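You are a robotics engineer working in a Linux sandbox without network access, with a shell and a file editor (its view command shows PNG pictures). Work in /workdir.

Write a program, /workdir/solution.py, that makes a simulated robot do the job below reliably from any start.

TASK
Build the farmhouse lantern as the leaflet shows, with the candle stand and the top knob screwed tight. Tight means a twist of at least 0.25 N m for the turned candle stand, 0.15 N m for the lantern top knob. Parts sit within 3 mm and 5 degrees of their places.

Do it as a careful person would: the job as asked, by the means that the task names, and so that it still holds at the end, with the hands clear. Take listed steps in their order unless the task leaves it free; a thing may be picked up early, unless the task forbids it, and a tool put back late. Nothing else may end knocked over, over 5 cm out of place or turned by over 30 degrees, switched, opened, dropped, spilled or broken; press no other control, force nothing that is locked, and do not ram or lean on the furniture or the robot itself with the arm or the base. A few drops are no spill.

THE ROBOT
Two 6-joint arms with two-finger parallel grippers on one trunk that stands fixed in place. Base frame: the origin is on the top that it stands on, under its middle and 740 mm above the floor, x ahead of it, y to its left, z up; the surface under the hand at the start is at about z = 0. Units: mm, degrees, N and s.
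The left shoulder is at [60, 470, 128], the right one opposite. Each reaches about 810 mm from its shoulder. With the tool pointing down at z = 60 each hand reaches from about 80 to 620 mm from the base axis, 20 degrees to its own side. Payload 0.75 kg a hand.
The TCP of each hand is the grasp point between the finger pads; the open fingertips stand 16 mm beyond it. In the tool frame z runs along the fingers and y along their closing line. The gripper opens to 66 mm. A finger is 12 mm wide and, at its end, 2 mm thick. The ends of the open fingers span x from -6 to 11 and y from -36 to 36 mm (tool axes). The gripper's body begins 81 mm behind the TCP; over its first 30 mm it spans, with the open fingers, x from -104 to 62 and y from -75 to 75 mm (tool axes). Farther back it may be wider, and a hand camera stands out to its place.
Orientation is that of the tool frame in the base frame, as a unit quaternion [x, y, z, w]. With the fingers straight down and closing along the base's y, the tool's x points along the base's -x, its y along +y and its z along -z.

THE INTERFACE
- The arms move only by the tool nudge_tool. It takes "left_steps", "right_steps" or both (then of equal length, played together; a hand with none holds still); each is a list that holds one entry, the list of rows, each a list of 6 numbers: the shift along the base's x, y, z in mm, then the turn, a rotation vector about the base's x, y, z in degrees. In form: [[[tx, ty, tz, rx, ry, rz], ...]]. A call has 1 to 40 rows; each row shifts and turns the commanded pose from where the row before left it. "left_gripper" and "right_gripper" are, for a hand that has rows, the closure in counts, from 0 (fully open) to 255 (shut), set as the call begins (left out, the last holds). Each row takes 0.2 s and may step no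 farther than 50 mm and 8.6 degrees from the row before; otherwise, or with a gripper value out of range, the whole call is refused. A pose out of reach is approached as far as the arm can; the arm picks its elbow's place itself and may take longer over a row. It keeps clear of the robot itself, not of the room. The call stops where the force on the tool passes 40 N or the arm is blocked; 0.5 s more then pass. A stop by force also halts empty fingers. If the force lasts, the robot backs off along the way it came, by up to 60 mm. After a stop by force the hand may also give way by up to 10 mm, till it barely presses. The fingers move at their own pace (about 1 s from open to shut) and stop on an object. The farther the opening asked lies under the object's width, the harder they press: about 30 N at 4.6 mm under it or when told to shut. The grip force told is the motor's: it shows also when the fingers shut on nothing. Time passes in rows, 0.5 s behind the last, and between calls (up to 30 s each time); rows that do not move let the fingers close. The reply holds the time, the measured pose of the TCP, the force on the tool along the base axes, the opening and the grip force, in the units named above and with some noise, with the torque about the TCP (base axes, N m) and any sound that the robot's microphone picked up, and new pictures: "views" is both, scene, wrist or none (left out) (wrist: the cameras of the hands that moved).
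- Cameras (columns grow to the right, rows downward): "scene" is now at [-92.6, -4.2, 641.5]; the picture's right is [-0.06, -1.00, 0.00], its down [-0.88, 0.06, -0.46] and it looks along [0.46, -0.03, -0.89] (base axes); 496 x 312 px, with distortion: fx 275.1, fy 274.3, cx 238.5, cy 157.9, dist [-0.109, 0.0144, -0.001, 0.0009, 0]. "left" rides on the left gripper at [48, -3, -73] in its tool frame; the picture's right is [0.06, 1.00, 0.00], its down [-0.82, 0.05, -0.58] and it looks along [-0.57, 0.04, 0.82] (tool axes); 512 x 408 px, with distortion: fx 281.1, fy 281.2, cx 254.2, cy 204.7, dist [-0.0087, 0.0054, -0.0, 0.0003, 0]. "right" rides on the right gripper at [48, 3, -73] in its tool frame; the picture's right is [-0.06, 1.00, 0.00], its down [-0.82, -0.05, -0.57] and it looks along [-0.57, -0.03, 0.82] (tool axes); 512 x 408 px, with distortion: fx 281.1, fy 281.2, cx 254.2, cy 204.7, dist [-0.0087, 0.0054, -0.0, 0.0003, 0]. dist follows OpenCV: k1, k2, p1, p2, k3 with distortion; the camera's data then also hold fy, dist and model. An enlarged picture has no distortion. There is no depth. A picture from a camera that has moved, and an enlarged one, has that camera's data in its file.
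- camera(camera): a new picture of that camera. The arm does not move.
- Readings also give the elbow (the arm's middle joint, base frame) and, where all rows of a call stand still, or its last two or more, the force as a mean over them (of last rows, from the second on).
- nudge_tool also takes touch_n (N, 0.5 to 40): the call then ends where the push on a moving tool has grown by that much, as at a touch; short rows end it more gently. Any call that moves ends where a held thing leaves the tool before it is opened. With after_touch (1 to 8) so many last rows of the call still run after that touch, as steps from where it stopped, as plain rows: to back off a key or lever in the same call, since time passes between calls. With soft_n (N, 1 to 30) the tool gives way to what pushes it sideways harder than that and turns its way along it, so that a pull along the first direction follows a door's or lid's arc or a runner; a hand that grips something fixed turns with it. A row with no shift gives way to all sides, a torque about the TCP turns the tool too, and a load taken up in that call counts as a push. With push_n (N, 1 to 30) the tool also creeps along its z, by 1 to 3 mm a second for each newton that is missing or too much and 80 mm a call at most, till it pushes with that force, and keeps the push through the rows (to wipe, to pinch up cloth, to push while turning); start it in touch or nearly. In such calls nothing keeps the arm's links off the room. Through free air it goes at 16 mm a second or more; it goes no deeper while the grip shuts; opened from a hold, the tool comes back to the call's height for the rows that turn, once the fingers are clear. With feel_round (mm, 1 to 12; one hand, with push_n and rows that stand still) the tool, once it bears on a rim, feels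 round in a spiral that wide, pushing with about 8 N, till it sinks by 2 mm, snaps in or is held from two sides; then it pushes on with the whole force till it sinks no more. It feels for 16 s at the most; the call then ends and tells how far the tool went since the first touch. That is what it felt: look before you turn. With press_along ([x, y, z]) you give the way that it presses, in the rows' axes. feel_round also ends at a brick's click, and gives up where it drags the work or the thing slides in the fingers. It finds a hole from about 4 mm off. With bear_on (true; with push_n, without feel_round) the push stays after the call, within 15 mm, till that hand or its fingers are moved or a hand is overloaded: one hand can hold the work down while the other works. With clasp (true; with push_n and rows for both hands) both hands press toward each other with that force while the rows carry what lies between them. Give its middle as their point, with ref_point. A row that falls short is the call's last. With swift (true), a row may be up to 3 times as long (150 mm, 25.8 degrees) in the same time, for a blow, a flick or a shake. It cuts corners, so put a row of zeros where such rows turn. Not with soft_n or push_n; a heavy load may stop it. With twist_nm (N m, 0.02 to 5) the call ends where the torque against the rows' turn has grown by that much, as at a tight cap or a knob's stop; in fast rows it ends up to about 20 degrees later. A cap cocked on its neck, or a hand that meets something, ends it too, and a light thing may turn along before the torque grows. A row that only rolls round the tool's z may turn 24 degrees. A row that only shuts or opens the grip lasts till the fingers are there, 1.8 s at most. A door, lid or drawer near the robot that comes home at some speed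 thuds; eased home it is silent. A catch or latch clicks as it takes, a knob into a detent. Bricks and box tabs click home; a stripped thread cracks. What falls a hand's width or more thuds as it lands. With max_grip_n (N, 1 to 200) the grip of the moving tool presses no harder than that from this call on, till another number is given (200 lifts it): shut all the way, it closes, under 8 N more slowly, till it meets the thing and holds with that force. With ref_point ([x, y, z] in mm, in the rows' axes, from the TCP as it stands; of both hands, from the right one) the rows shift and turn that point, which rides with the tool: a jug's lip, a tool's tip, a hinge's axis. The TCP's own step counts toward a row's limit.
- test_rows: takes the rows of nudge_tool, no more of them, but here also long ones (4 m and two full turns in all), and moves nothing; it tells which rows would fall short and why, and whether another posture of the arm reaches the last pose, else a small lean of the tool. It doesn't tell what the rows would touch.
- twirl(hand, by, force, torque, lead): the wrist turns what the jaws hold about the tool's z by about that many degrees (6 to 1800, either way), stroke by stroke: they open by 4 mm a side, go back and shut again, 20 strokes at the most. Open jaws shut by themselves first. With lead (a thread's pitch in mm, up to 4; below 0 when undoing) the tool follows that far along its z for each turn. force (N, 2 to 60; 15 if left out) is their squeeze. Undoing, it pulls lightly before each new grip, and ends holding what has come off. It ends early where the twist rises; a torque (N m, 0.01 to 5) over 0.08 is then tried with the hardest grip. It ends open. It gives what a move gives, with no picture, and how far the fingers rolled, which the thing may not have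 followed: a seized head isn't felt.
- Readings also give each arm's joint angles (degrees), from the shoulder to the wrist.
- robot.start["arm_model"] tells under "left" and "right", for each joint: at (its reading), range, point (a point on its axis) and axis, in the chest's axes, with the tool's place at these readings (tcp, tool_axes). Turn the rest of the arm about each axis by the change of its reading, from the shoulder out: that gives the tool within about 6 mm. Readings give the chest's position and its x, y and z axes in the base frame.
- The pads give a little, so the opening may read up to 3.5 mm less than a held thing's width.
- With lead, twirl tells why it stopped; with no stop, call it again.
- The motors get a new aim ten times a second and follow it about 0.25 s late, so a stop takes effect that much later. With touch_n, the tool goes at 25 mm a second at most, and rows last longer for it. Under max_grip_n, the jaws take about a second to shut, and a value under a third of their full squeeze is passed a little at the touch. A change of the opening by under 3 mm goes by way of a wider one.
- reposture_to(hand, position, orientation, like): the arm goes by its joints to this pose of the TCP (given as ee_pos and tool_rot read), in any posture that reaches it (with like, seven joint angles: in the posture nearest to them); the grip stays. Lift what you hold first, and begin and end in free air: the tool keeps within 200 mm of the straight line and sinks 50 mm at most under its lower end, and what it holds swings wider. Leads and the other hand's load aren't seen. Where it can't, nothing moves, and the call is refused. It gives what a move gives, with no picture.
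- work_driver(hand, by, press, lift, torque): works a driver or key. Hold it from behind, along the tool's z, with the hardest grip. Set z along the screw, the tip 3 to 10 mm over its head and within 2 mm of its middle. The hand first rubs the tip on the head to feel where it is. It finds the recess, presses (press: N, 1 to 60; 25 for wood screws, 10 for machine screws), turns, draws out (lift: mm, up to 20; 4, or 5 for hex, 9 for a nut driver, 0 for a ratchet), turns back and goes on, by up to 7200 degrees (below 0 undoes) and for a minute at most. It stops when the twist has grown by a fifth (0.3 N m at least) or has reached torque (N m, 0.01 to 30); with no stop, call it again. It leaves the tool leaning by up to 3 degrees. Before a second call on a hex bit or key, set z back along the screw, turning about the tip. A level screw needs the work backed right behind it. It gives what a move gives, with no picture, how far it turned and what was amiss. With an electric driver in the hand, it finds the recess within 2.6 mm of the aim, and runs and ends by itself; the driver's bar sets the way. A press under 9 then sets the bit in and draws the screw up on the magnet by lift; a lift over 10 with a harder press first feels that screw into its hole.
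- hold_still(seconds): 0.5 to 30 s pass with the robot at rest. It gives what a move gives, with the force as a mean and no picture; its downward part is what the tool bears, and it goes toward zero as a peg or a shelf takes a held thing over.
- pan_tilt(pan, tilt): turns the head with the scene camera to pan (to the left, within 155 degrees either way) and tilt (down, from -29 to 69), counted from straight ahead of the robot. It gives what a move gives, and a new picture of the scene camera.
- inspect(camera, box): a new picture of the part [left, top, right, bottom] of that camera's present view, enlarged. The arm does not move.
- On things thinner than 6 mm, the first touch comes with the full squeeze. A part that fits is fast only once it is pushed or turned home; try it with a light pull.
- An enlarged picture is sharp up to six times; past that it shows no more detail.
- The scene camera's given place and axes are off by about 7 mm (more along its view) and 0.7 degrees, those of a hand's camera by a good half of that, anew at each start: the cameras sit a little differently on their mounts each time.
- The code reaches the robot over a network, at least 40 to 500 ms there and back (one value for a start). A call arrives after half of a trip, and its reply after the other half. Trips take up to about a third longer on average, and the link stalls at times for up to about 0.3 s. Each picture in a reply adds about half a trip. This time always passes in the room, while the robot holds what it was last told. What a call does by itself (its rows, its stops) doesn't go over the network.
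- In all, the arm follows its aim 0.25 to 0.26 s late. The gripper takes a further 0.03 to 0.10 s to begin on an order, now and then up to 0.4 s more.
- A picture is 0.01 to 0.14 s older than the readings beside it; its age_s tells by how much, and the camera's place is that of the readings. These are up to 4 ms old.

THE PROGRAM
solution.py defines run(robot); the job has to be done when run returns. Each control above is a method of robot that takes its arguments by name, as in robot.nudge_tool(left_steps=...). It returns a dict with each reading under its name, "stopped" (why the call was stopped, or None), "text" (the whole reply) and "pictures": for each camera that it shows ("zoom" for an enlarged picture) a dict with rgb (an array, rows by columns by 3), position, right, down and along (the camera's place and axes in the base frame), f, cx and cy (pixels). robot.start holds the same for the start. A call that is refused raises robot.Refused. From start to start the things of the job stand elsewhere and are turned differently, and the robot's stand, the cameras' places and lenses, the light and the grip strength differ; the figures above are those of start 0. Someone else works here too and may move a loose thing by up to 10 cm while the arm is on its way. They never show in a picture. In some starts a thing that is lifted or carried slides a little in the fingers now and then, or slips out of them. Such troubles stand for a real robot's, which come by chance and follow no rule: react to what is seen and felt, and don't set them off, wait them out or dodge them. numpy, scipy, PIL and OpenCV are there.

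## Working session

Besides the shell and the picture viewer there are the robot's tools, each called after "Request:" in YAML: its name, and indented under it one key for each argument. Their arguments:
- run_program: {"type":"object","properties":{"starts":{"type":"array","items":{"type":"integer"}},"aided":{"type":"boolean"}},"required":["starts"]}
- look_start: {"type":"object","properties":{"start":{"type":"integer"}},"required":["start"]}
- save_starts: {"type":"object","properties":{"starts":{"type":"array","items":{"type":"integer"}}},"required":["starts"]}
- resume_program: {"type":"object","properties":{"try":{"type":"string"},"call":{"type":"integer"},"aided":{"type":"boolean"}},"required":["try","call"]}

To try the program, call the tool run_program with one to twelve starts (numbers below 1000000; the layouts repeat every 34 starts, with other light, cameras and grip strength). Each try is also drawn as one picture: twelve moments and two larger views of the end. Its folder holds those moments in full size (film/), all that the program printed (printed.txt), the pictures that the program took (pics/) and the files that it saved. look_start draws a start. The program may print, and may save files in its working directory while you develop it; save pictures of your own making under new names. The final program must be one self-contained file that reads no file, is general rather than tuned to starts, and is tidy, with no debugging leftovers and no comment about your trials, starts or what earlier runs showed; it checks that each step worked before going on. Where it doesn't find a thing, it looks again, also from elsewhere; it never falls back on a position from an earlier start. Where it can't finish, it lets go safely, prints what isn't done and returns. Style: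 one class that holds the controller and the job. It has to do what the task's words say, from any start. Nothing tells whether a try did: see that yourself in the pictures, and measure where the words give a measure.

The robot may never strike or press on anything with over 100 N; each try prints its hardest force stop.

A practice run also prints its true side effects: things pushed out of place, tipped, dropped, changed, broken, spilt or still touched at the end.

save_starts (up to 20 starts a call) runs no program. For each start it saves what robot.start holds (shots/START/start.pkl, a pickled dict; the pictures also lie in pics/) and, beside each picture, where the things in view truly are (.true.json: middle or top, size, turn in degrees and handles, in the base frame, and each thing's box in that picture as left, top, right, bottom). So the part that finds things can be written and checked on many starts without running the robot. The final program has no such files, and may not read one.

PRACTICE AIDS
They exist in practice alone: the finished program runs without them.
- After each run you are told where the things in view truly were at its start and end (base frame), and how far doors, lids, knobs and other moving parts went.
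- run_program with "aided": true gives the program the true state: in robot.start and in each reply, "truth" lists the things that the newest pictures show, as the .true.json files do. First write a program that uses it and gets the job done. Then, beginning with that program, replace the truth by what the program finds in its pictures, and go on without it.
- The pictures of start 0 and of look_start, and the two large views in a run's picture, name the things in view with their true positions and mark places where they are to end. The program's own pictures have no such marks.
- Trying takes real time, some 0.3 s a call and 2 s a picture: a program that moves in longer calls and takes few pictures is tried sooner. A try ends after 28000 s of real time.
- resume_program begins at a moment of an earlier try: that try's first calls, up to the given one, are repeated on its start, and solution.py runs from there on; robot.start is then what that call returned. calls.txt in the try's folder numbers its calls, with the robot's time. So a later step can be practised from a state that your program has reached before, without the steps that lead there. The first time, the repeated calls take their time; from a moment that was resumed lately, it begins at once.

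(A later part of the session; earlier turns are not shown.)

Request:
run_program:
  starts: [24,25,26,27,28,29,30,31,32,33]

```text
start 24: the program ran to its end; ended at 2277 s after 811 calls; force stops 0; side effects: none; picture: runs/032_start24/film.png
truly, at the start (base frame, mm): lantern floor middle [374.0, 106.0, 22.0], turned 175.0 degrees; small glass dish middle [412.0, -437.0, 8.0], turned 159.0 degrees; flameless votive middle [411.0, -48.0, 29.0], turned -165.0 degrees; glass chimney middle [461.0, -314.0, 35.0], turned 80.0 degrees; lantern rib middle [370.0, 466.0, 13.0], turned -90.0 degrees; lantern rib middle [378.0, 419.0, 13.0], turned -90.0 degrees; lantern rib middle [370.0, 372.0, 13.0], turned -90.0 degrees; lantern rib middle [378.0, 325.0, 13.0], turned -90.0 degrees; lantern crown block middle [346.0, -175.0, 38.0], turned -90.0 degrees; tin lantern roof middle [113.0, -134.0, 9.0], turned -25.0 degrees; boxwood ring middle [198.0, 11.0, 7.0], turned 142.0 degrees; large spacer bead middle [266.0, -192.0, 14.0], turned -17.0 degrees; turned candle stand middle [433.0, -164.0, 31.0], turned -146.0 degrees; lantern top knob middle [142.0, 213.0, 20.0], turned 22.0 degrees; lantern parts tray middle [366.0, -255.0, 7.0], turned -90.0 degrees; lantern leaflet middle [639.0, 80.0, 133.0], turned -90.0 degrees
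truly, at the end (base frame, mm): lantern floor middle [373.0, 113.0, 22.0], turned 169.0 degrees; small glass dish middle [373.0, 112.0, 37.0], turned -124.0 degrees; flameless votive middle [527.0, -87.0, 17.0], turned -179.0 degrees; glass chimney middle [461.0, -314.0, 35.0], turned 80.0 degrees; lantern rib middle [370.0, 466.0, 13.0], turned -90.0 degrees; lantern rib middle [378.0, 419.0, 13.0], turned -90.0 degrees; lantern rib middle [370.0, 372.0, 13.0], turned -90.0 degrees; lantern rib middle [378.0, 325.0, 13.0], turned -90.0 degrees; lantern crown block middle [346.0, -175.0, 38.0], turned -90.0 degrees; tin lantern roof middle [113.0, -134.0, 9.0], turned -25.0 degrees; boxwood ring middle [198.0, 11.0, 7.0], turned 142.0 degrees; large spacer bead middle [266.0, -192.0, 14.0], turned -17.0 degrees; turned candle stand middle [373.0, 113.0, 60.0], turned 170.0 degrees; lantern top knob middle [142.0, 213.0, 20.0], turned 22.0 degrees; lantern rib tray middle [370.0, 395.0, 7.0], turned -90.0 degrees; lantern parts tray middle [366.0, -255.0, 7.0], turned -90.0 degrees
Giving up: the votive was not found. Not done: votive, chimney, rib, rib, rib, rib, block, roof, ring, bead, knob.
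undone ['votive', 'chimney', 'rib', 'rib', 'rib', 'rib', 'block', 'roof', 'ring', 'bead', 'knob']

start 25: the program ran to its end; ended at 2066 s after 871 calls; force stops 0; side effects: none; picture: runs/032_start25/film.png
truly, at the start (base frame, mm): lantern floor middle [335.0, 61.0, 22.0], turned 85.0 degrees; small glass dish middle [458.0, -170.0, 12.0], turned 0.0 degrees; flameless votive middle [377.0, -78.0, 29.0], turned 53.0 degrees; glass chimney middle [184.0, -25.0, 31.0], turned -28.0 degrees; lantern rib middle [318.0, 494.0, 13.0], turned -85.0 degrees; lantern rib middle [331.0, 448.0, 13.0], turned -85.0 degrees; lantern rib middle [327.0, 400.0, 13.0], turned -85.0 degrees; lantern rib middle [339.0, 354.0, 13.0], turned -85.0 degrees; lantern crown block middle [110.0, -239.0, 34.0], turned 15.0 degrees; tin lantern roof middle [361.0, -319.0, 13.0], turned 180.0 degrees; boxwood ring middle [448.0, -436.0, 7.0], turned -43.0 degrees; large spacer bead middle [288.0, -196.0, 14.0], turned -170.0 degrees; turned candle stand middle [484.0, -328.0, 31.0], turned 68.0 degrees; lantern top knob middle [482.0, 168.0, 20.0], turned -69.0 degrees; lantern parts tray middle [370.0, -235.0, 7.0], turned -90.0 degrees; lantern leaflet middle [643.0, 106.0, 133.0], turned -92.0 degrees
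truly, at the end (base frame, mm): lantern floor middle [304.0, 72.0, 22.0], turned -66.0 degrees; small glass dish middle [305.0, 73.0, 37.0], turned -70.0 degrees; flameless votive middle [303.0, 72.0, 101.0], turned -102.0 degrees; glass chimney middle [304.0, 73.0, 111.0], turned -92.0 degrees; lantern rib middle [323.0, 31.0, 106.0], turned -67.0 degrees; lantern rib middle [286.0, 115.0, 106.0], turned 114.0 degrees; lantern rib middle [262.0, 54.0, 106.0], turned -157.0 degrees; lantern rib middle [346.0, 91.0, 106.0], turned 24.0 degrees; lantern crown block middle [304.0, 73.0, 227.0], turned 114.0 degrees; tin lantern roof middle [304.0, 72.0, 222.0], turned -91.0 degrees; boxwood ring middle [304.0, 73.0, 223.0], turned -52.0 degrees; large spacer bead middle [304.0, 72.0, 241.0], turned 130.0 degrees; turned candle stand middle [304.0, 72.0, 60.0], turned -124.0 degrees; lantern top knob middle [304.0, 73.0, 271.0], turned -139.0 degrees; lantern rib tray middle [325.0, 423.0, 7.0], turned -85.0 degrees
undone []

start 26: the program ran to its end; ended at 2045 s after 840 calls; force stops 0; side effects: none; picture: runs/032_start26/film.png
truly, at the start (base frame, mm): lantern floor middle [274.0, 94.0, 22.0], turned 84.0 degrees; small glass dish middle [335.0, -317.0, 12.0], turned 143.0 degrees; flameless votive middle [588.0, -372.0, 29.0], turned 70.0 degrees; glass chimney middle [473.0, 35.0, 31.0], turned 26.0 degrees; lantern rib middle [343.0, 445.0, 13.0], turned -85.0 degrees; lantern rib middle [355.0, 399.0, 13.0], turned -85.0 degrees; lantern rib middle [350.0, 352.0, 13.0], turned -85.0 degrees; lantern rib middle [362.0, 306.0, 13.0], turned -85.0 degrees; lantern crown block middle [462.0, -306.0, 38.0], turned 110.0 degrees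; tin lantern roof middle [84.0, -160.0, 9.0], turned -165.0 degrees; boxwood ring middle [397.0, -66.0, 7.0], turned 21.0 degrees; large spacer bead middle [258.0, -189.0, 14.0], turned -55.0 degrees; turned candle stand middle [650.0, -225.0, 27.0], turned -80.0 degrees; lantern top knob middle [431.0, 572.0, 20.0], turned -116.0 degrees; lantern parts tray middle [370.0, -235.0, 7.0], turned -90.0 degrees; lantern rib tray middle [349.0, 375.0, 7.0], turned -85.0 degrees
truly, at the end (base frame, mm): lantern floor middle [278.0, 99.0, 22.0], turned -62.0 degrees; small glass dish middle [279.0, 100.0, 37.0], turned -52.0 degrees; flameless votive middle [278.0, 99.0, 101.0], turned 31.0 degrees; glass chimney middle [278.0, 100.0, 111.0], turned -40.0 degrees; lantern rib middle [300.0, 59.0, 106.0], turned -62.0 degrees; lantern rib middle [238.0, 77.0, 106.0], turned -152.0 degrees; lantern rib middle [319.0, 121.0, 106.0], turned 29.0 degrees; lantern rib middle [256.0, 139.0, 106.0], turned 119.0 degrees; lantern crown block middle [278.0, 99.0, 227.0], turned -61.0 degrees; tin lantern roof middle [279.0, 99.0, 222.0], turned 158.0 degrees; boxwood ring middle [279.0, 99.0, 223.0], turned 48.0 degrees; large spacer bead middle [278.0, 99.0, 241.0], turned -126.0 degrees; turned candle stand middle [278.0, 99.0, 60.0], turned 96.0 degrees; lantern top knob middle [279.0, 99.0, 271.0], turned 81.0 degrees; lantern rib tray middle [349.0, 375.0, 7.0], turned -85.0 degrees
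undone []

start 27: the program ran to its end; ended at 1962 s after 842 calls; force stops 0; side effects: none; picture: runs/032_start27/film.png
truly, at the start (base frame, mm): lantern floor middle [231.0, 103.0, 22.0], turned -144.0 degrees; small glass dish middle [458.0, -170.0, 12.0], turned 0.0 degrees; flameless votive middle [312.0, -163.0, 33.0], turned -65.0 degrees; glass chimney middle [275.0, -420.0, 31.0], turned -48.0 degrees; lantern rib middle [360.0, 459.0, 13.0], turned -91.0 degrees; lantern rib middle [368.0, 412.0, 13.0], turned -91.0 degrees; lantern rib middle [360.0, 365.0, 13.0], turned -91.0 degrees; lantern rib middle [367.0, 318.0, 13.0], turned -91.0 degrees; lantern crown block middle [467.0, 56.0, 34.0], turned 1.0 degrees; tin lantern roof middle [273.0, -309.0, 13.0], turned 0.0 degrees; boxwood ring middle [127.0, -123.0, 7.0], turned 61.0 degrees; large spacer bead middle [357.0, -261.0, 14.0], turned 90.0 degrees; turned candle stand middle [436.0, -68.0, 27.0], turned -179.0 degrees; lantern top knob middle [245.0, 590.0, 20.0], turned 153.0 degrees; lantern parts tray middle [370.0, -235.0, 7.0], turned -90.0 degrees; lantern leaflet middle [642.0, 80.0, 133.0], turned -89.0 degrees
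truly, at the end (base frame, mm): lantern floor middle [251.0, 92.0, 22.0], turned 126.0 degrees; small glass dish middle [251.0, 92.0, 37.0], turned -16.0 degrees; flameless votive middle [252.0, 91.0, 101.0], turned -79.0 degrees; glass chimney middle [252.0, 92.0, 111.0], turned -40.0 degrees; lantern rib middle [279.0, 55.0, 106.0], turned -54.0 degrees; lantern rib middle [224.0, 129.0, 106.0], turned 127.0 degrees; lantern rib middle [288.0, 119.0, 106.0], turned 36.0 degrees; lantern rib middle [214.0, 65.0, 106.0], turned -143.0 degrees; lantern crown block middle [251.0, 92.0, 227.0], turned -143.0 degrees; tin lantern roof middle [251.0, 91.0, 222.0], turned 100.0 degrees; boxwood ring middle [251.0, 92.0, 223.0], turned 23.0 degrees; large spacer bead middle [252.0, 92.0, 241.0], turned -149.0 degrees; turned candle stand middle [251.0, 92.0, 60.0], turned 126.0 degrees; lantern top knob middle [251.0, 92.0, 271.0], turned 30.0 degrees; lantern rib tray middle [360.0, 388.0, 7.0], turned -91.0 degrees
undone []

start 28: the program ran to its end; ended at 1972 s after 930 calls; force stops 0; side effects: none; picture: runs/032_start28/film.png
truly, at the start (base frame, mm): lantern floor middle [359.0, 12.0, 22.0], turned 2.0 degrees; small glass dish middle [408.0, -170.0, 12.0], turned 0.0 degrees; flameless votive middle [532.0, -268.0, 29.0], turned 80.0 degrees; glass chimney middle [254.0, -309.0, 35.0], turned -53.0 degrees; lantern rib middle [317.0, 471.0, 13.0], turned -91.0 degrees; lantern rib middle [324.0, 424.0, 13.0], turned -91.0 degrees; lantern rib middle [316.0, 377.0, 13.0], turned -91.0 degrees; lantern rib middle [323.0, 330.0, 13.0], turned -91.0 degrees; lantern crown block middle [300.0, -155.0, 38.0], turned -90.0 degrees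; tin lantern roof middle [321.0, -413.0, 9.0], turned 110.0 degrees; boxwood ring middle [88.0, -52.0, 7.0], turned 0.0 degrees; large spacer bead middle [207.0, 13.0, 10.0], turned -143.0 degrees; turned candle stand middle [70.0, -216.0, 27.0], turned -169.0 degrees; lantern top knob middle [109.0, 101.0, 20.0], turned 8.0 degrees; lantern parts tray middle [320.0, -235.0, 7.0], turned -90.0 degrees; lantern leaflet middle [589.0, 80.0, 133.0], turned -90.0 degrees
truly, at the end (base frame, mm): lantern floor middle [333.0, 46.0, 22.0], turned -170.0 degrees; small glass dish middle [333.0, 46.0, 37.0], turned -72.0 degrees; flameless votive middle [333.0, 47.0, 101.0], turned -89.0 degrees; glass chimney middle [333.0, 47.0, 111.0], turned -153.0 degrees; lantern rib middle [341.0, 1.0, 106.0], turned -80.0 degrees; lantern rib middle [288.0, 38.0, 106.0], turned -169.0 degrees; lantern rib middle [325.0, 91.0, 106.0], turned 101.0 degrees; lantern crown block middle [333.0, 46.0, 227.0], turned 11.0 degrees; tin lantern roof middle [333.0, 46.0, 222.0], turned 112.0 degrees; boxwood ring middle [333.0, 47.0, 223.0], turned 46.0 degrees; large spacer bead middle [333.0, 46.0, 241.0], turned 137.0 degrees; turned candle stand middle [333.0, 46.0, 60.0], turned 16.0 degrees; lantern top knob middle [333.0, 46.0, 271.0], turned 45.0 degrees; lantern rib tray middle [316.0, 400.0, 7.0], turned -91.0 degrees
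undone []

start 29: the program ran to its end; ended at 2284 s after 1008 calls; force stops 0; side effects: none; picture: runs/032_start29/film.png
truly, at the start (base frame, mm): lantern floor middle [376.0, 20.0, 22.0], turned 7.0 degrees; small glass dish middle [458.0, -270.0, 12.0], turned 0.0 degrees; flameless votive middle [194.0, -536.0, 29.0], turned 79.0 degrees; glass chimney middle [274.0, -267.0, 35.0], turned -145.0 degrees; lantern rib middle [295.0, 401.0, 13.0], turned -96.0 degrees; lantern rib middle [298.0, 353.0, 13.0], turned -96.0 degrees; lantern rib middle [285.0, 307.0, 13.0], turned -96.0 degrees; lantern rib middle [288.0, 260.0, 13.0], turned -96.0 degrees; lantern crown block middle [402.0, -375.0, 38.0], turned -51.0 degrees; tin lantern roof middle [260.0, -380.0, 13.0], turned 110.0 degrees; boxwood ring middle [179.0, 16.0, 7.0], turned -169.0 degrees; large spacer bead middle [263.0, -158.0, 10.0], turned 169.0 degrees; turned candle stand middle [575.0, -277.0, 27.0], turned -155.0 degrees; lantern top knob middle [205.0, 124.0, 20.0], turned 50.0 degrees; lantern parts tray middle [370.0, -335.0, 7.0], turned -90.0 degrees; lantern leaflet middle [625.0, 30.0, 133.0], turned -89.0 degrees
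truly, at the end (base frame, mm): lantern floor middle [348.0, 48.0, 22.0], turned -160.0 degrees; small glass dish middle [348.0, 48.0, 37.0], turned -103.0 degrees; flameless votive middle [348.0, 49.0, 101.0], turned 161.0 degrees; glass chimney middle [348.0, 48.0, 111.0], turned 65.0 degrees; lantern rib middle [365.0, 6.0, 106.0], turned -70.0 degrees; lantern rib middle [306.0, 32.0, 106.0], turned -160.0 degrees; lantern rib middle [332.0, 91.0, 106.0], turned 111.0 degrees; lantern rib middle [391.0, 65.0, 106.0], turned 20.0 degrees; lantern crown block middle [349.0, 49.0, 227.0], turned 111.0 degrees; tin lantern roof middle [349.0, 49.0, 222.0], turned 58.0 degrees; boxwood ring middle [348.0, 49.0, 223.0], turned 117.0 degrees; large spacer bead middle [349.0, 48.0, 241.0], turned 101.0 degrees; turned candle stand middle [348.0, 48.0, 60.0], turned 25.0 degrees; lantern top knob middle [349.0, 49.0, 271.0], turned 80.0 degrees; lantern rib tray middle [287.0, 330.0, 7.0], turned -96.0 degrees; lantern parts tray middle [370.0, -335.0, 7.0], turned -90.0 degrees
undone []

start 30: the program ran to its end; ended at 2323 s after 1078 calls; force stops 0; side effects: none; picture: runs/032_start30/film.png
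truly, at the start (base frame, mm): lantern floor middle [393.0, 94.0, 22.0], turned 176.0 degrees; small glass dish middle [457.0, -199.0, 12.0], turned -103.0 degrees; flameless votive middle [167.0, -285.0, 29.0], turned 35.0 degrees; glass chimney middle [443.0, -73.0, 31.0], turned 138.0 degrees; lantern rib middle [311.0, 443.0, 13.0], turned -84.0 degrees; lantern rib middle [324.0, 397.0, 13.0], turned -84.0 degrees; lantern rib middle [321.0, 349.0, 13.0], turned -84.0 degrees; lantern rib middle [334.0, 303.0, 13.0], turned -84.0 degrees; lantern crown block middle [203.0, 77.0, 34.0], turned 38.0 degrees; tin lantern roof middle [268.0, -288.0, 13.0], turned 110.0 degrees; boxwood ring middle [95.0, -140.0, 7.0], turned -97.0 degrees; large spacer bead middle [253.0, -204.0, 14.0], turned -2.0 degrees; turned candle stand middle [399.0, -331.0, 31.0], turned 34.0 degrees; lantern top knob middle [363.0, 592.0, 20.0], turned 15.0 degrees; lantern parts tray middle [370.0, -235.0, 7.0], turned -90.0 degrees; lantern rib tray middle [319.0, 372.0, 7.0], turned -84.0 degrees
truly, at the end (base frame, mm): lantern floor middle [369.0, 123.0, 22.0], turned 43.0 degrees; small glass dish middle [368.0, 123.0, 37.0], turned -152.0 degrees; flameless votive middle [368.0, 123.0, 101.0], turned -172.0 degrees; glass chimney middle [368.0, 123.0, 111.0], turned -39.0 degrees; lantern rib middle [400.0, 90.0, 106.0], turned -46.0 degrees; lantern rib middle [337.0, 157.0, 106.0], turned 133.0 degrees; lantern rib middle [336.0, 92.0, 106.0], turned -137.0 degrees; lantern rib middle [402.0, 155.0, 106.0], turned 43.0 degrees; lantern crown block middle [369.0, 123.0, 227.0], turned 44.0 degrees; tin lantern roof middle [368.0, 123.0, 222.0], turned 61.0 degrees; boxwood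 ring middle [368.0, 123.0, 223.0], turned -82.0 degrees; large spacer bead middle [369.0, 123.0, 241.0], turned -56.0 degrees; turned candle stand middle [369.0, 123.0, 60.0], turned -43.0 degrees; lantern top knob middle [369.0, 123.0, 271.0], turned -75.0 degrees; lantern rib tray middle [319.0, 372.0, 7.0], turned -84.0 degrees
undone []

start 31: the program ran to its end; ended at 1811 s after 877 calls; force stops 0; side effects: none; picture: runs/032_start31/film.png
truly, at the start (base frame, mm): lantern floor middle [368.0, 74.0, 22.0], turned -125.0 degrees; small glass dish middle [411.0, -188.0, 12.0], turned 14.0 degrees; flameless votive middle [564.0, -203.0, 29.0], turned 7.0 degrees; glass chimney middle [444.0, -413.0, 31.0], turned 116.0 degrees; lantern rib middle [353.0, 500.0, 13.0], turned -93.0 degrees; lantern rib middle [359.0, 452.0, 13.0], turned -93.0 degrees; lantern rib middle [349.0, 406.0, 13.0], turned -93.0 degrees; lantern rib middle [355.0, 359.0, 13.0], turned -93.0 degrees; lantern crown block middle [322.0, -250.0, 38.0], turned -121.0 degrees; tin lantern roof middle [329.0, -369.0, 13.0], turned 10.0 degrees; boxwood ring middle [161.0, 207.0, 7.0], turned 32.0 degrees; large spacer bead middle [636.0, -283.0, 10.0], turned 150.0 degrees; turned candle stand middle [455.0, -316.0, 31.0], turned 14.0 degrees; lantern top knob middle [334.0, 250.0, 20.0], turned -9.0 degrees; lantern parts tray middle [341.0, -273.0, 7.0], turned -76.0 degrees; lantern leaflet middle [639.0, 80.0, 133.0], turned -90.0 degrees
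truly, at the end (base frame, mm): lantern floor middle [332.0, 81.0, 22.0], turned 105.0 degrees; small glass dish middle [333.0, 80.0, 37.0], turned -152.0 degrees; flameless votive middle [333.0, 81.0, 101.0], turned -109.0 degrees; glass chimney middle [333.0, 80.0, 111.0], turned 11.0 degrees; lantern rib middle [344.0, 37.0, 106.0], turned -76.0 degrees; lantern rib middle [321.0, 126.0, 106.0], turned 105.0 degrees; lantern rib middle [288.0, 70.0, 106.0], turned -165.0 degrees; lantern rib middle [377.0, 93.0, 106.0], turned 15.0 degrees; lantern crown block middle [332.0, 81.0, 227.0], turned 15.0 degrees; tin lantern roof middle [333.0, 82.0, 222.0], turned 131.0 degrees; boxwood ring middle [333.0, 81.0, 223.0], turned 122.0 degrees; large spacer bead middle [332.0, 81.0, 241.0], turned -116.0 degrees; turned candle stand middle [332.0, 81.0, 60.0], turned -90.0 degrees; lantern top knob middle [332.0, 81.0, 271.0], turned -114.0 degrees; lantern rib tray middle [350.0, 429.0, 7.0], turned -93.0 degrees; lantern parts tray middle [341.0, -273.0, 7.0], turned -76.0 degrees
undone []

start 32: the program ran to its end; ended at 1877 s after 896 calls; force stops 0; side effects: none; picture: runs/032_start32/film.png
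truly, at the start (base frame, mm): lantern floor middle [330.0, 22.0, 22.0], turned -173.0 degrees; small glass dish middle [408.0, -270.0, 12.0], turned 0.0 degrees; flameless votive middle [404.0, -127.0, 29.0], turned 142.0 degrees; glass chimney middle [285.0, -146.0, 31.0], turned -138.0 degrees; lantern rib middle [320.0, 366.0, 13.0], turned -90.0 degrees; lantern rib middle [328.0, 319.0, 13.0], turned -90.0 degrees; lantern rib middle [320.0, 272.0, 13.0], turned -90.0 degrees; lantern rib middle [328.0, 225.0, 13.0], turned -90.0 degrees; lantern crown block middle [290.0, -265.0, 38.0], turned 5.0 degrees; tin lantern roof middle [211.0, -418.0, 13.0], turned -22.0 degrees; boxwood ring middle [202.0, -290.0, 11.0], turned -58.0 degrees; large spacer bead middle [186.0, -131.0, 10.0], turned 23.0 degrees; turned candle stand middle [375.0, -527.0, 27.0], turned -25.0 degrees; lantern top knob middle [79.0, 176.0, 20.0], turned -74.0 degrees; lantern leaflet middle [593.0, -14.0, 133.0], turned -91.0 degrees; lantern parts tray middle [320.0, -335.0, 7.0], turned -90.0 degrees
truly, at the end (base frame, mm): lantern floor middle [286.0, 39.0, 22.0], turned 17.0 degrees; small glass dish middle [286.0, 39.0, 37.0], turned -69.0 degrees; flameless votive middle [286.0, 39.0, 101.0], turned -20.0 degrees; glass chimney middle [286.0, 39.0, 111.0], turned 140.0 degrees; lantern rib middle [300.0, -4.0, 106.0], turned -73.0 degrees; lantern rib middle [272.0, 83.0, 106.0], turned 108.0 degrees; lantern rib middle [242.0, 26.0, 106.0], turned -163.0 degrees; lantern rib middle [330.0, 53.0, 106.0], turned 17.0 degrees; lantern crown block middle [286.0, 39.0, 227.0], turned 18.0 degrees; tin lantern roof middle [286.0, 40.0, 222.0], turned -104.0 degrees; boxwood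 ring middle [285.0, 39.0, 223.0], turned 33.0 degrees; large spacer bead middle [286.0, 39.0, 241.0], turned -62.0 degrees; turned candle stand middle [286.0, 39.0, 60.0], turned 151.0 degrees; lantern top knob middle [286.0, 39.0, 271.0], turned -177.0 degrees; lantern parts tray middle [320.0, -335.0, 7.0], turned -90.0 degrees; lantern rib tray middle [320.0, 295.0, 7.0], turned -90.0 degrees
undone []

start 33: the program ran to its end; ended at 1643 s after 825 calls; force stops 0; side effects: none; picture: runs/032_start33/film.png
truly, at the start (base frame, mm): lantern floor middle [307.0, 90.0, 22.0], turned 149.0 degrees; small glass dish middle [458.0, -170.0, 12.0], turned 0.0 degrees; flameless votive middle [314.0, -80.0, 29.0], turned -128.0 degrees; glass chimney middle [370.0, -240.0, 35.0], turned 0.0 degrees; lantern rib middle [370.0, 466.0, 13.0], turned -90.0 degrees; lantern rib middle [378.0, 419.0, 13.0], turned -90.0 degrees; lantern rib middle [370.0, 372.0, 13.0], turned -90.0 degrees; lantern rib middle [378.0, 325.0, 13.0], turned -90.0 degrees; lantern crown block middle [350.0, -155.0, 38.0], turned -90.0 degrees; tin lantern roof middle [84.0, -239.0, 9.0], turned 18.0 degrees; boxwood ring middle [58.0, -84.0, 7.0], turned 80.0 degrees; large spacer bead middle [472.0, -441.0, 10.0], turned -72.0 degrees; turned candle stand middle [437.0, -322.0, 31.0], turned 75.0 degrees; lantern top knob middle [278.0, 563.0, 20.0], turned -115.0 degrees; lantern parts tray middle [370.0, -235.0, 7.0], turned -90.0 degrees; lantern leaflet middle [642.0, 100.0, 133.0], turned -90.0 degrees
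truly, at the end (base frame, mm): lantern floor middle [277.0, 91.0, 22.0], turned 16.0 degrees; small glass dish middle [277.0, 92.0, 37.0], turned -46.0 degrees; flameless votive middle [276.0, 91.0, 101.0], turned 167.0 degrees; glass chimney middle [277.0, 91.0, 111.0], turned -45.0 degrees; lantern rib middle [289.0, 47.0, 106.0], turned -74.0 degrees; lantern rib middle [264.0, 135.0, 106.0], turned 105.0 degrees; lantern rib middle [233.0, 78.0, 106.0], turned -164.0 degrees; lantern rib middle [321.0, 103.0, 106.0], turned 16.0 degrees; lantern crown block middle [277.0, 91.0, 227.0], turned -74.0 degrees; tin lantern roof middle [277.0, 91.0, 222.0], turned -9.0 degrees; boxwood ring middle [277.0, 91.0, 223.0], turned 123.0 degrees; large spacer bead middle [276.0, 91.0, 241.0], turned -66.0 degrees; turned candle stand middle [277.0, 91.0, 60.0], turned -91.0 degrees; lantern top knob middle [277.0, 91.0, 271.0], turned 67.0 degrees; lantern rib tray middle [370.0, 395.0, 7.0], turned -90.0 degrees
undone []
```

```bash
cd /workdir; ls runs/032_start24; grep -nE 'MISHAP|END|scrutinise|search |resurvey|slip|work_on' runs/032_start24/trace.txt | cut -c1-220 | head -80; cat runs/032_start24/printed.txt | tail
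```

```text
calls.txt
ck_0113.pkl
ck_0157.pkl
ck_0224.pkl
film
film.png
log.pkl
ov
pics
printed.txt
solution.py
st
trace.txt
1:  14     6s search . rib -> (0.44,rib) [0 calls 0.9s] [382.2 327.4  12. ] lean 90 | 
2:  14     6s search . rib -> (0.42,rib) [0 calls 0.9s] [373.8 374.5  12. ] lean 90 | 
3:  14     6s search . rib -> (0.41,rib) [0 calls 1.0s] [381.5 421.7  12. ] lean 90 | 
4:  14     6s search . rib -> (0.39,rib) [0 calls 0.9s] [373.3 468.9  12. ] lean 90 | 
5:  14     6s search . stand -> (0.41,stand) [0 calls 1.8s] [ 438.6 -157.1   31. ] lean 0 | 
6:  14     6s search . roof -> (0.36,roof) [0 calls 1.1s] [ 118.3 -129.9    9. ] lean 0 | 
7:  14     6s search . block -> (0.44,block) [0 calls 4.7s] [ 351.2 -168.7   13.5] lean 0 | 
8:  14     6s search . votive -> (0.36,votive) [0 calls 1.2s] [415.1 -41.6  28.5] lean 0 | 
9:  14     6s search . dish -> (0.23,dish) [0 calls 1.1s] [ 419.1 -429.6    8. ] lean 0 | 
10:  14     6s search . chimney -> (0.24,chimney) [0 calls 1.1s] [ 467.  -306.8   35. ] lean 0 | 
11:  14     6s search . ring -> (0.26,ring) [0 calls 0.9s] [198.2  17.3   6.6] lean 0 | 
12:  14     6s search . knob -> (0.39,knob) [0 calls 1.3s] [143.9 217.1  20.3] lean 0 | 
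13:  14     6s search . bead -> (0.25,bead) [0 calls 1.1s] [ 270.1 -186.4   14. ] lean 0 | 
64:  75   203s work_on dish ->  [17 calls 10.1s] 
98: 113   266s work_on dish ->  [38 calls 14.0s] 
138: 157   339s work_on stand ->  [44 calls 20.2s] 
204: 224   539s work_on stand ->  [67 calls 8.9s] 
210: 228   549s sight_part left votive 20 MISHAP the votive is not where it was l:vot 0.41/182
211: 228   549s pick left votive [-1.   1.7 41.4] MISHAP the votive is not where it was 
212: 228   549s work_on votive MISHAP the votive is not where it was 
219: 243   556s search . votive -> (0.01,votive) [0 calls 6.1s] [123.9 198.6  28.5] lean 0 | 
220: 243   556s resurvey ->  [12 calls 7.3s] rib[384. 328.  12.]/90 rib[375. 375.  12.]/90 rib[383. 422.  12.]/90 rib[375. 470.  12.]/90 roof[ 118. -130.    9.]/0 bloc[ 351. -169.   13.]/0 chim[ 467. -307.   35.]/0 ring[
222: 245   572s search . votive -> (0.07,votive) [0 calls 2.5s] [ 324.8 -106.2   16.7] lean 90 | 
225: 249   587s search . votive -> (0.21,votive) [0 calls 3.5s] [531.8 -95.5  16.7] lean 90 | 
230: 256   614s scrutinise votive -> True [7 calls 2.2s] [533.1 -78.8  15.5] lean 89 head 92 (w8.2 l89 a0.94 k0.31) (w6.1 l91 a0.77 k0.22) (w5.8 l90 a0.81 k0.26) (w5.6 l91 a0.72 k0.21)| 
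237: 257   614s work_on votive MISHAP no hand can take the votive to its place 
244: 272   623s search . votive -> (0.01,votive) [0 calls 5.2s] [124.  198.9  28.5] lean 0 | 
245: 272   623s resurvey ->  [12 calls 6.4s] rib[384. 328.  12.]/90 rib[375. 375.  12.]/90 rib[383. 422.  12.]/90 rib[375. 470.  12.]/90 roof[ 118. -130.    9.]/0 bloc[ 351. -169.   13.]/0 chim[ 467. -307.   35.]/0 ring[
247: 274   637s search . votive -> (0.04,votive) [0 calls 1.8s] [ 479.4 -104.5   16.7] lean 90 | 
250: 277   649s search . votive -> (0.06,votive) [0 calls 2.0s] [355.7  -8.5  16.7] lean 90 | 
252: 279   655s search . votive -> (0.11,votive) [0 calls 1.2s] [370.7 252.2  16.7] lean 90 | 
256: 286   686s scrutinise votive -> False [7 calls 4.0s] [374.  235.3  16.3] lean 91 head -85 (w1.7 l91 a0.53 k0.04) (w1.6 l89 a0.50 k0.04) (w1.6 l89 a0.51 k0.05) (w1.6 l80 a0.51 k0.05)| 
258: 289   700s search . votive -> (0.13,votive) [0 calls 1.9s] [292.2  45.7  16.7] lean 90 | 
262: 295   718s scrutinise votive -> False [6 calls 4.3s] [283.3  48.3  15. ] lean 89 head 34 (w1.7 l89 a0.44 k0.07) (w1.0 l71 a0.39 k0.04) (w0.9 l80 a0.40 k0.04) (w0.6 l91 a0.36 k0.03)| 
264: 297   728s search . votive -> (0.07,votive) [0 calls 2.5s] [308.9 306.4  20.7] lean 90 | 
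267: 300   739s search . votive -> (0.04,votive) [0 calls 3.4s] [ 326.7 -107.6   16.7] lean 90 | 
269: 302   747s search . votive -> (0.12,votive) [0 calls 2.7s] [336.1 -96.3  16.7] lean 90 | 
273: 309   771s scrutinise votive -> False [7 calls 4.8s] [346.4 -94.4  20.6] lean 94 head -88 (w1.7 l94 a0.49 k0.05) (w1.3 l93 a0.44 k0.05) (w1.1 l115 a0.48 k0.04) (w1.0 l92 a0.48 k0.04)| 
275: 311   779s search . votive -> (0.07,votive) [0 calls 3.2s] [541.7 -79.2  16.7] lean 90 | 
277: 313   787s search . votive -> (0.09,votive) [0 calls 1.9s] [ 211.4 -506.7   16.7] lean 90 | 
281: 319   799s scrutinise votive -> False [6 calls 2.8s] [ 213.4 -520.7   20.2] lean 96 head 94 (w1.7 l96 a0.43 k0.05) (w1.6 l83 a0.49 k0.05) (w1.5 l66 a0.48 k0.05) (w1.5 l91 a0.46 k0.04)| 
284: 319   799s work_on votive MISHAP the votive was not found 
291: 334   805s search . votive -> (0.01,votive) [0 calls 7.2s] [123.8 198.7  28.5] lean 0 | 
292: 334   805s resurvey ->  [12 calls 8.8s] rib[384. 328.  12.]/90 rib[375. 375.  12.]/90 rib[383. 422.  12.]/90 rib[375. 470.  12.]/90 roof[ 118. -130.    9.]/0 bloc[ 351. -169.   13.]/0 chim[ 467. -307.   35.]/0 ring[
294: 336   822s search . votive -> (0.09,votive) [0 calls 3.6s] [532.4 -80.2  16.7] lean 90 | 
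298: 343   848s scrutinise votive -> True [7 calls 4.2s] [533.1 -80.5  15.7] lean 90 head 91 (w10.2 l90 a0.96 k0.38) (w10.1 l90 a0.95 k0.38) (w8.9 l90 a0.96 k0.38) (w8.8 l90 a0.97 k0.37)| 
305: 344   848s work_on votive MISHAP no hand can take the votive to its place 
312: 359   858s search . votive -> (0.01,votive) [0 calls 8.5s] [124.3 199.2  28.5] lean 0 | 
313: 359   858s resurvey ->  [12 calls 10.1s] rib[384. 328.  12.]/90 rib[375. 375.  12.]/90 rib[383. 422.  12.]/90 rib[375. 470.  12.]/90 roof[ 118. -130.    9.]/0 bloc[ 351. -169.   13.]/0 chim[ 467. -307.   35.]/0 ring
315: 361   876s search . votive -> (0.05,votive) [0 calls 3.9s] [532.2 -80.8  16.7] lean 90 | 
318: 364   889s search . votive -> (0.14,votive) [0 calls 4.2s] [ 535.6 -127.1   16.7] lean 90 | 
323: 371   915s scrutinise votive -> False [7 calls 4.2s] [ 531.6 -118.9   11.7] lean 97 head -160 (w1.3 l97 a0.57 k0.06) (w1.3 l90 a0.60 k0.05) (w1.3 l116 a0.59 k0.06) (w1.3 l90 a0.49 k0.05)| 
326: 374   928s search . votive -> (0.08,votive) [0 calls 2.6s] [443.4 233.7  16.7] lean 90 | 
328: 376   938s search . votive -> (0.14,votive) [0 calls 2.6s] [ 225.9 -132.7   20.7] lean 90 | 
333: 384   970s scrutinise votive -> False [8 calls 4.4s] [ 235.8 -141.9   19.5] lean 49 head 96 (w2.3 l49 a0.54 k0.07) (w1.8 l94 a0.46 k0.05) (w1.6 l101 a0.44 k0.06) (w1.2 l32 a0.50 k0.03)| 
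336: 387   986s search . votive -> (0.15,votive) [0 calls 2.3s] [201.  450.9  16.7] lean 90 | 
339: 391   996s scrutinise votive -> False [4 calls 2.9s] [199.6 447.1  32.2] lean 64 head 1 (w0.9 l64 a0.52 k0.03) (w0.9 l102 a0.52 k0.03) (w0.8 l91 a0.48 k0.03) (w0.7 l78 a0.45 k0.03)| 
342: 394  1007s search . votive -> (0.08,votive) [0 calls 4.7s] [224.7 -40.8  16.7] lean 90 | 
344: 396  1018s search . votive -> (0.06,votive) [0 calls 2.8s] [ 538.7 -217.    16.7] lean 90 | 
346: 398  1027s search . votive -> (0.03,votive) [0 calls 2.5s] [ 210.2 -194.9   16.7] lean 90 | 
348: 400  1034s search . votive -> (0.10,votive) [0 calls 1.2s] [ 509.7 -482.    16.7] lean 90 | 
352: 406  1054s scrutinise votive -> False [6 calls 3.9s] [ 512.1 -489.3   16.7] lean 89 head 1 (w1.8 l89 a0.42 k0.03) (w1.4 l87 a0.41 k0.02) (w1.0 l91 a0.31 k0.02) (w1.0 l80 a0.30 k0.03)| 
355: 406  1054s work_on votive MISHAP the votive was not found 
362: 421  1063s search . votive -> (0.01,votive) [0 calls 8.4s] [124.7 199.1  28.5] lean 0 | 
363: 421  1063s resurvey ->  [12 calls 9.9s] rib[384. 328.  12.]/90 rib[375. 375.  12.]/90 rib[383. 422.  12.]/90 rib[375. 470.  12.]/90 roof[ 118. -130.    9.]/0 bloc[ 351. -169.   13.]/0 chim[ 467. -307.   35.]/0 ring[
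365: 423  1081s search . votive -> (0.07,votive) [0 calls 4.0s] [532.3 -80.1  16.7] lean 90 | 
368: 426  1095s search . votive -> (0.08,votive) [0 calls 3.6s] [ 247.8 -427.4   28.5] lean 0 | 
373: 433  1118s scrutinise votive -> False [7 calls 4.6s] [ 247.8 -428.4   54.4] lean 90 head 1 (w1.1 l90 a0.44 k0.02) (w0.7 l93 a0.34 k0.01) (w0.7 l94 a0.35 k0.01) (w0.6 l95 a0.35 k0.01)| 
376: 436  1130s search . votive -> (0.07,votive) [0 calls 2.5s] [407.7 251.5  16.7] lean 90 | 
378: 438  1137s search . votive -> (0.08,votive) [0 calls 3.3s] [287.2 282.1  20.7] lean 90 | 
382: 444  1156s scrutinise votive -> False [6 calls 5.5s] [281.1 291.8  21.4] lean 89 head 1 (w1.4 l89 a0.44 k0.04) (w1.3 l72 a0.52 k0.06) (w1.2 l96 a0.36 k0.03) (w1.1 l90 a0.46 k0.04)| 
384: 446  1165s search . votive -> (0.08,votive) [0 calls 1.9s] [199.2 409.5  28.5] lean 0 | 
388: 452  1182s scrutinise votive -> False [6 calls 4.7s] [202.9 403.2  17.9] lean 72 head 0 (w1.7 l72 a0.45 k0.08) (w1.0 l69 a0.43 k0.05) (w0.9 l89 a0.43 k0.04) (w0.9 l91 a0.40 k0.04)| 
391: 455  1194s search . votive -> (0.05,votive) [0 calls 3.1s] [535.8 328.1  16.7] lean 90 | 
393: 457  1201s search . votive -> (0.07,votive) [0 calls 2.6s] [ 536.9 -184.4   16.7] lean 90 | 
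395: 459  1208s search . votive -> (0.09,votive) [0 calls 3.8s] [ 235.9 -183.8   20.7] lean 90 | 
399: 467  1242s scrutinise votive -> False [8 calls 4.9s] [ 234.4 -178.    20.3] lean 110 head 165 (w0.9 l110 a0.46 k0.03) (w0.7 l92 a0.31 k0.03) (w0.7 l104 a0.43 k0.02) (w0.5 l93 a0.32 k0.02)| 
401: 469  1254s search . votive -> (0.06,votive) [0 calls 1.3s] [ 484.  -493.2   28.5] lean 0 | 
404: 469  1254s work_on votive MISHAP the votive was not found 
411: 484  1258s search . votive -> (0.01,votive) [0 calls 9.4s] [124.9 199.4  28.5] lean 0 | 
Giving up: the votive was not found. Not done: votive, chimney, rib, rib, rib, rib, block, roof, ring, bead, knob.
undone ['votive', 'chimney', 'rib', 'rib', 'rib', 'rib', 'block', 'roof', 'ring', 'bead', 'knob']
```

```bash
cd /workdir; for s in 25 26 27 28 29 30 31 32 33; do echo == $s; grep -E 'MISHAP|END' runs/032_start$s/trace.txt | cut -c1-200 | head -20; done; wc -l src/*.py
```

```text
== 25
 871  2065s END real 3182s cpu 373s rss 278 MB
== 26
 840  2044s END real 3159s cpu 392s rss 278 MB
== 27
 842  1960s END real 3035s cpu 369s rss 278 MB
== 28
 930  1971s END real 3200s cpu 407s rss 277 MB
== 29
 306   698s sight_part left rib 4 (.) MISHAP the rib is not where it was l:rib 0.35/185
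 306   698s pick left rib [-2.1 -8.2 48.7] MISHAP the rib is not where it was 
 306   698s work_on rib MISHAP the rib is not where it was 
 695  1586s put left bead MISHAP the bead does not sit in its place 
 695  1586s work_on bead MISHAP the bead does not sit in its place 
1008  2283s END real 3582s cpu 461s rss 318 MB
== 30
 378   844s put left rib MISHAP the rib slipped out of the fingers 
 378   844s work_on rib MISHAP the rib slipped out of the fingers 
 641  1422s travel right [ 68.2  22.3  95.4  12.3  43.7 -26.9] MISHAP the roof slipped out of the fingers 
 641  1422s set_down right ([220.   0.   0.]) MISHAP the roof slipped out of the fingers 
 641  1422s work_on roof MISHAP the roof slipped out of the fingers 
 745  1601s put left ring MISHAP the ring has turned too far in the fingers 
 745  1601s work_on ring MISHAP the ring has turned too far in the fingers 
1078  2322s END real 3596s cpu 465s rss 309 MB
== 31
 877  1810s END real 2941s cpu 358s rss 277 MB
== 32
 566  1180s put right ring MISHAP the ring has slid in the fingers 
 566  1180s work_on ring MISHAP the ring has slid in the fingers 
 896  1877s END real 3015s cpu 370s rss 301 MB
== 33
 825  1643s END real 2759s cpu 340s rss 277 MB
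   244 src/a_geom.py
   113 src/b_parts.py
   365 src/c_vis.py
   158 src/d_arm.py
   681 src/e_job.py
   491 src/f_steps.py
   156 src/g_top.py
  2208 total
```

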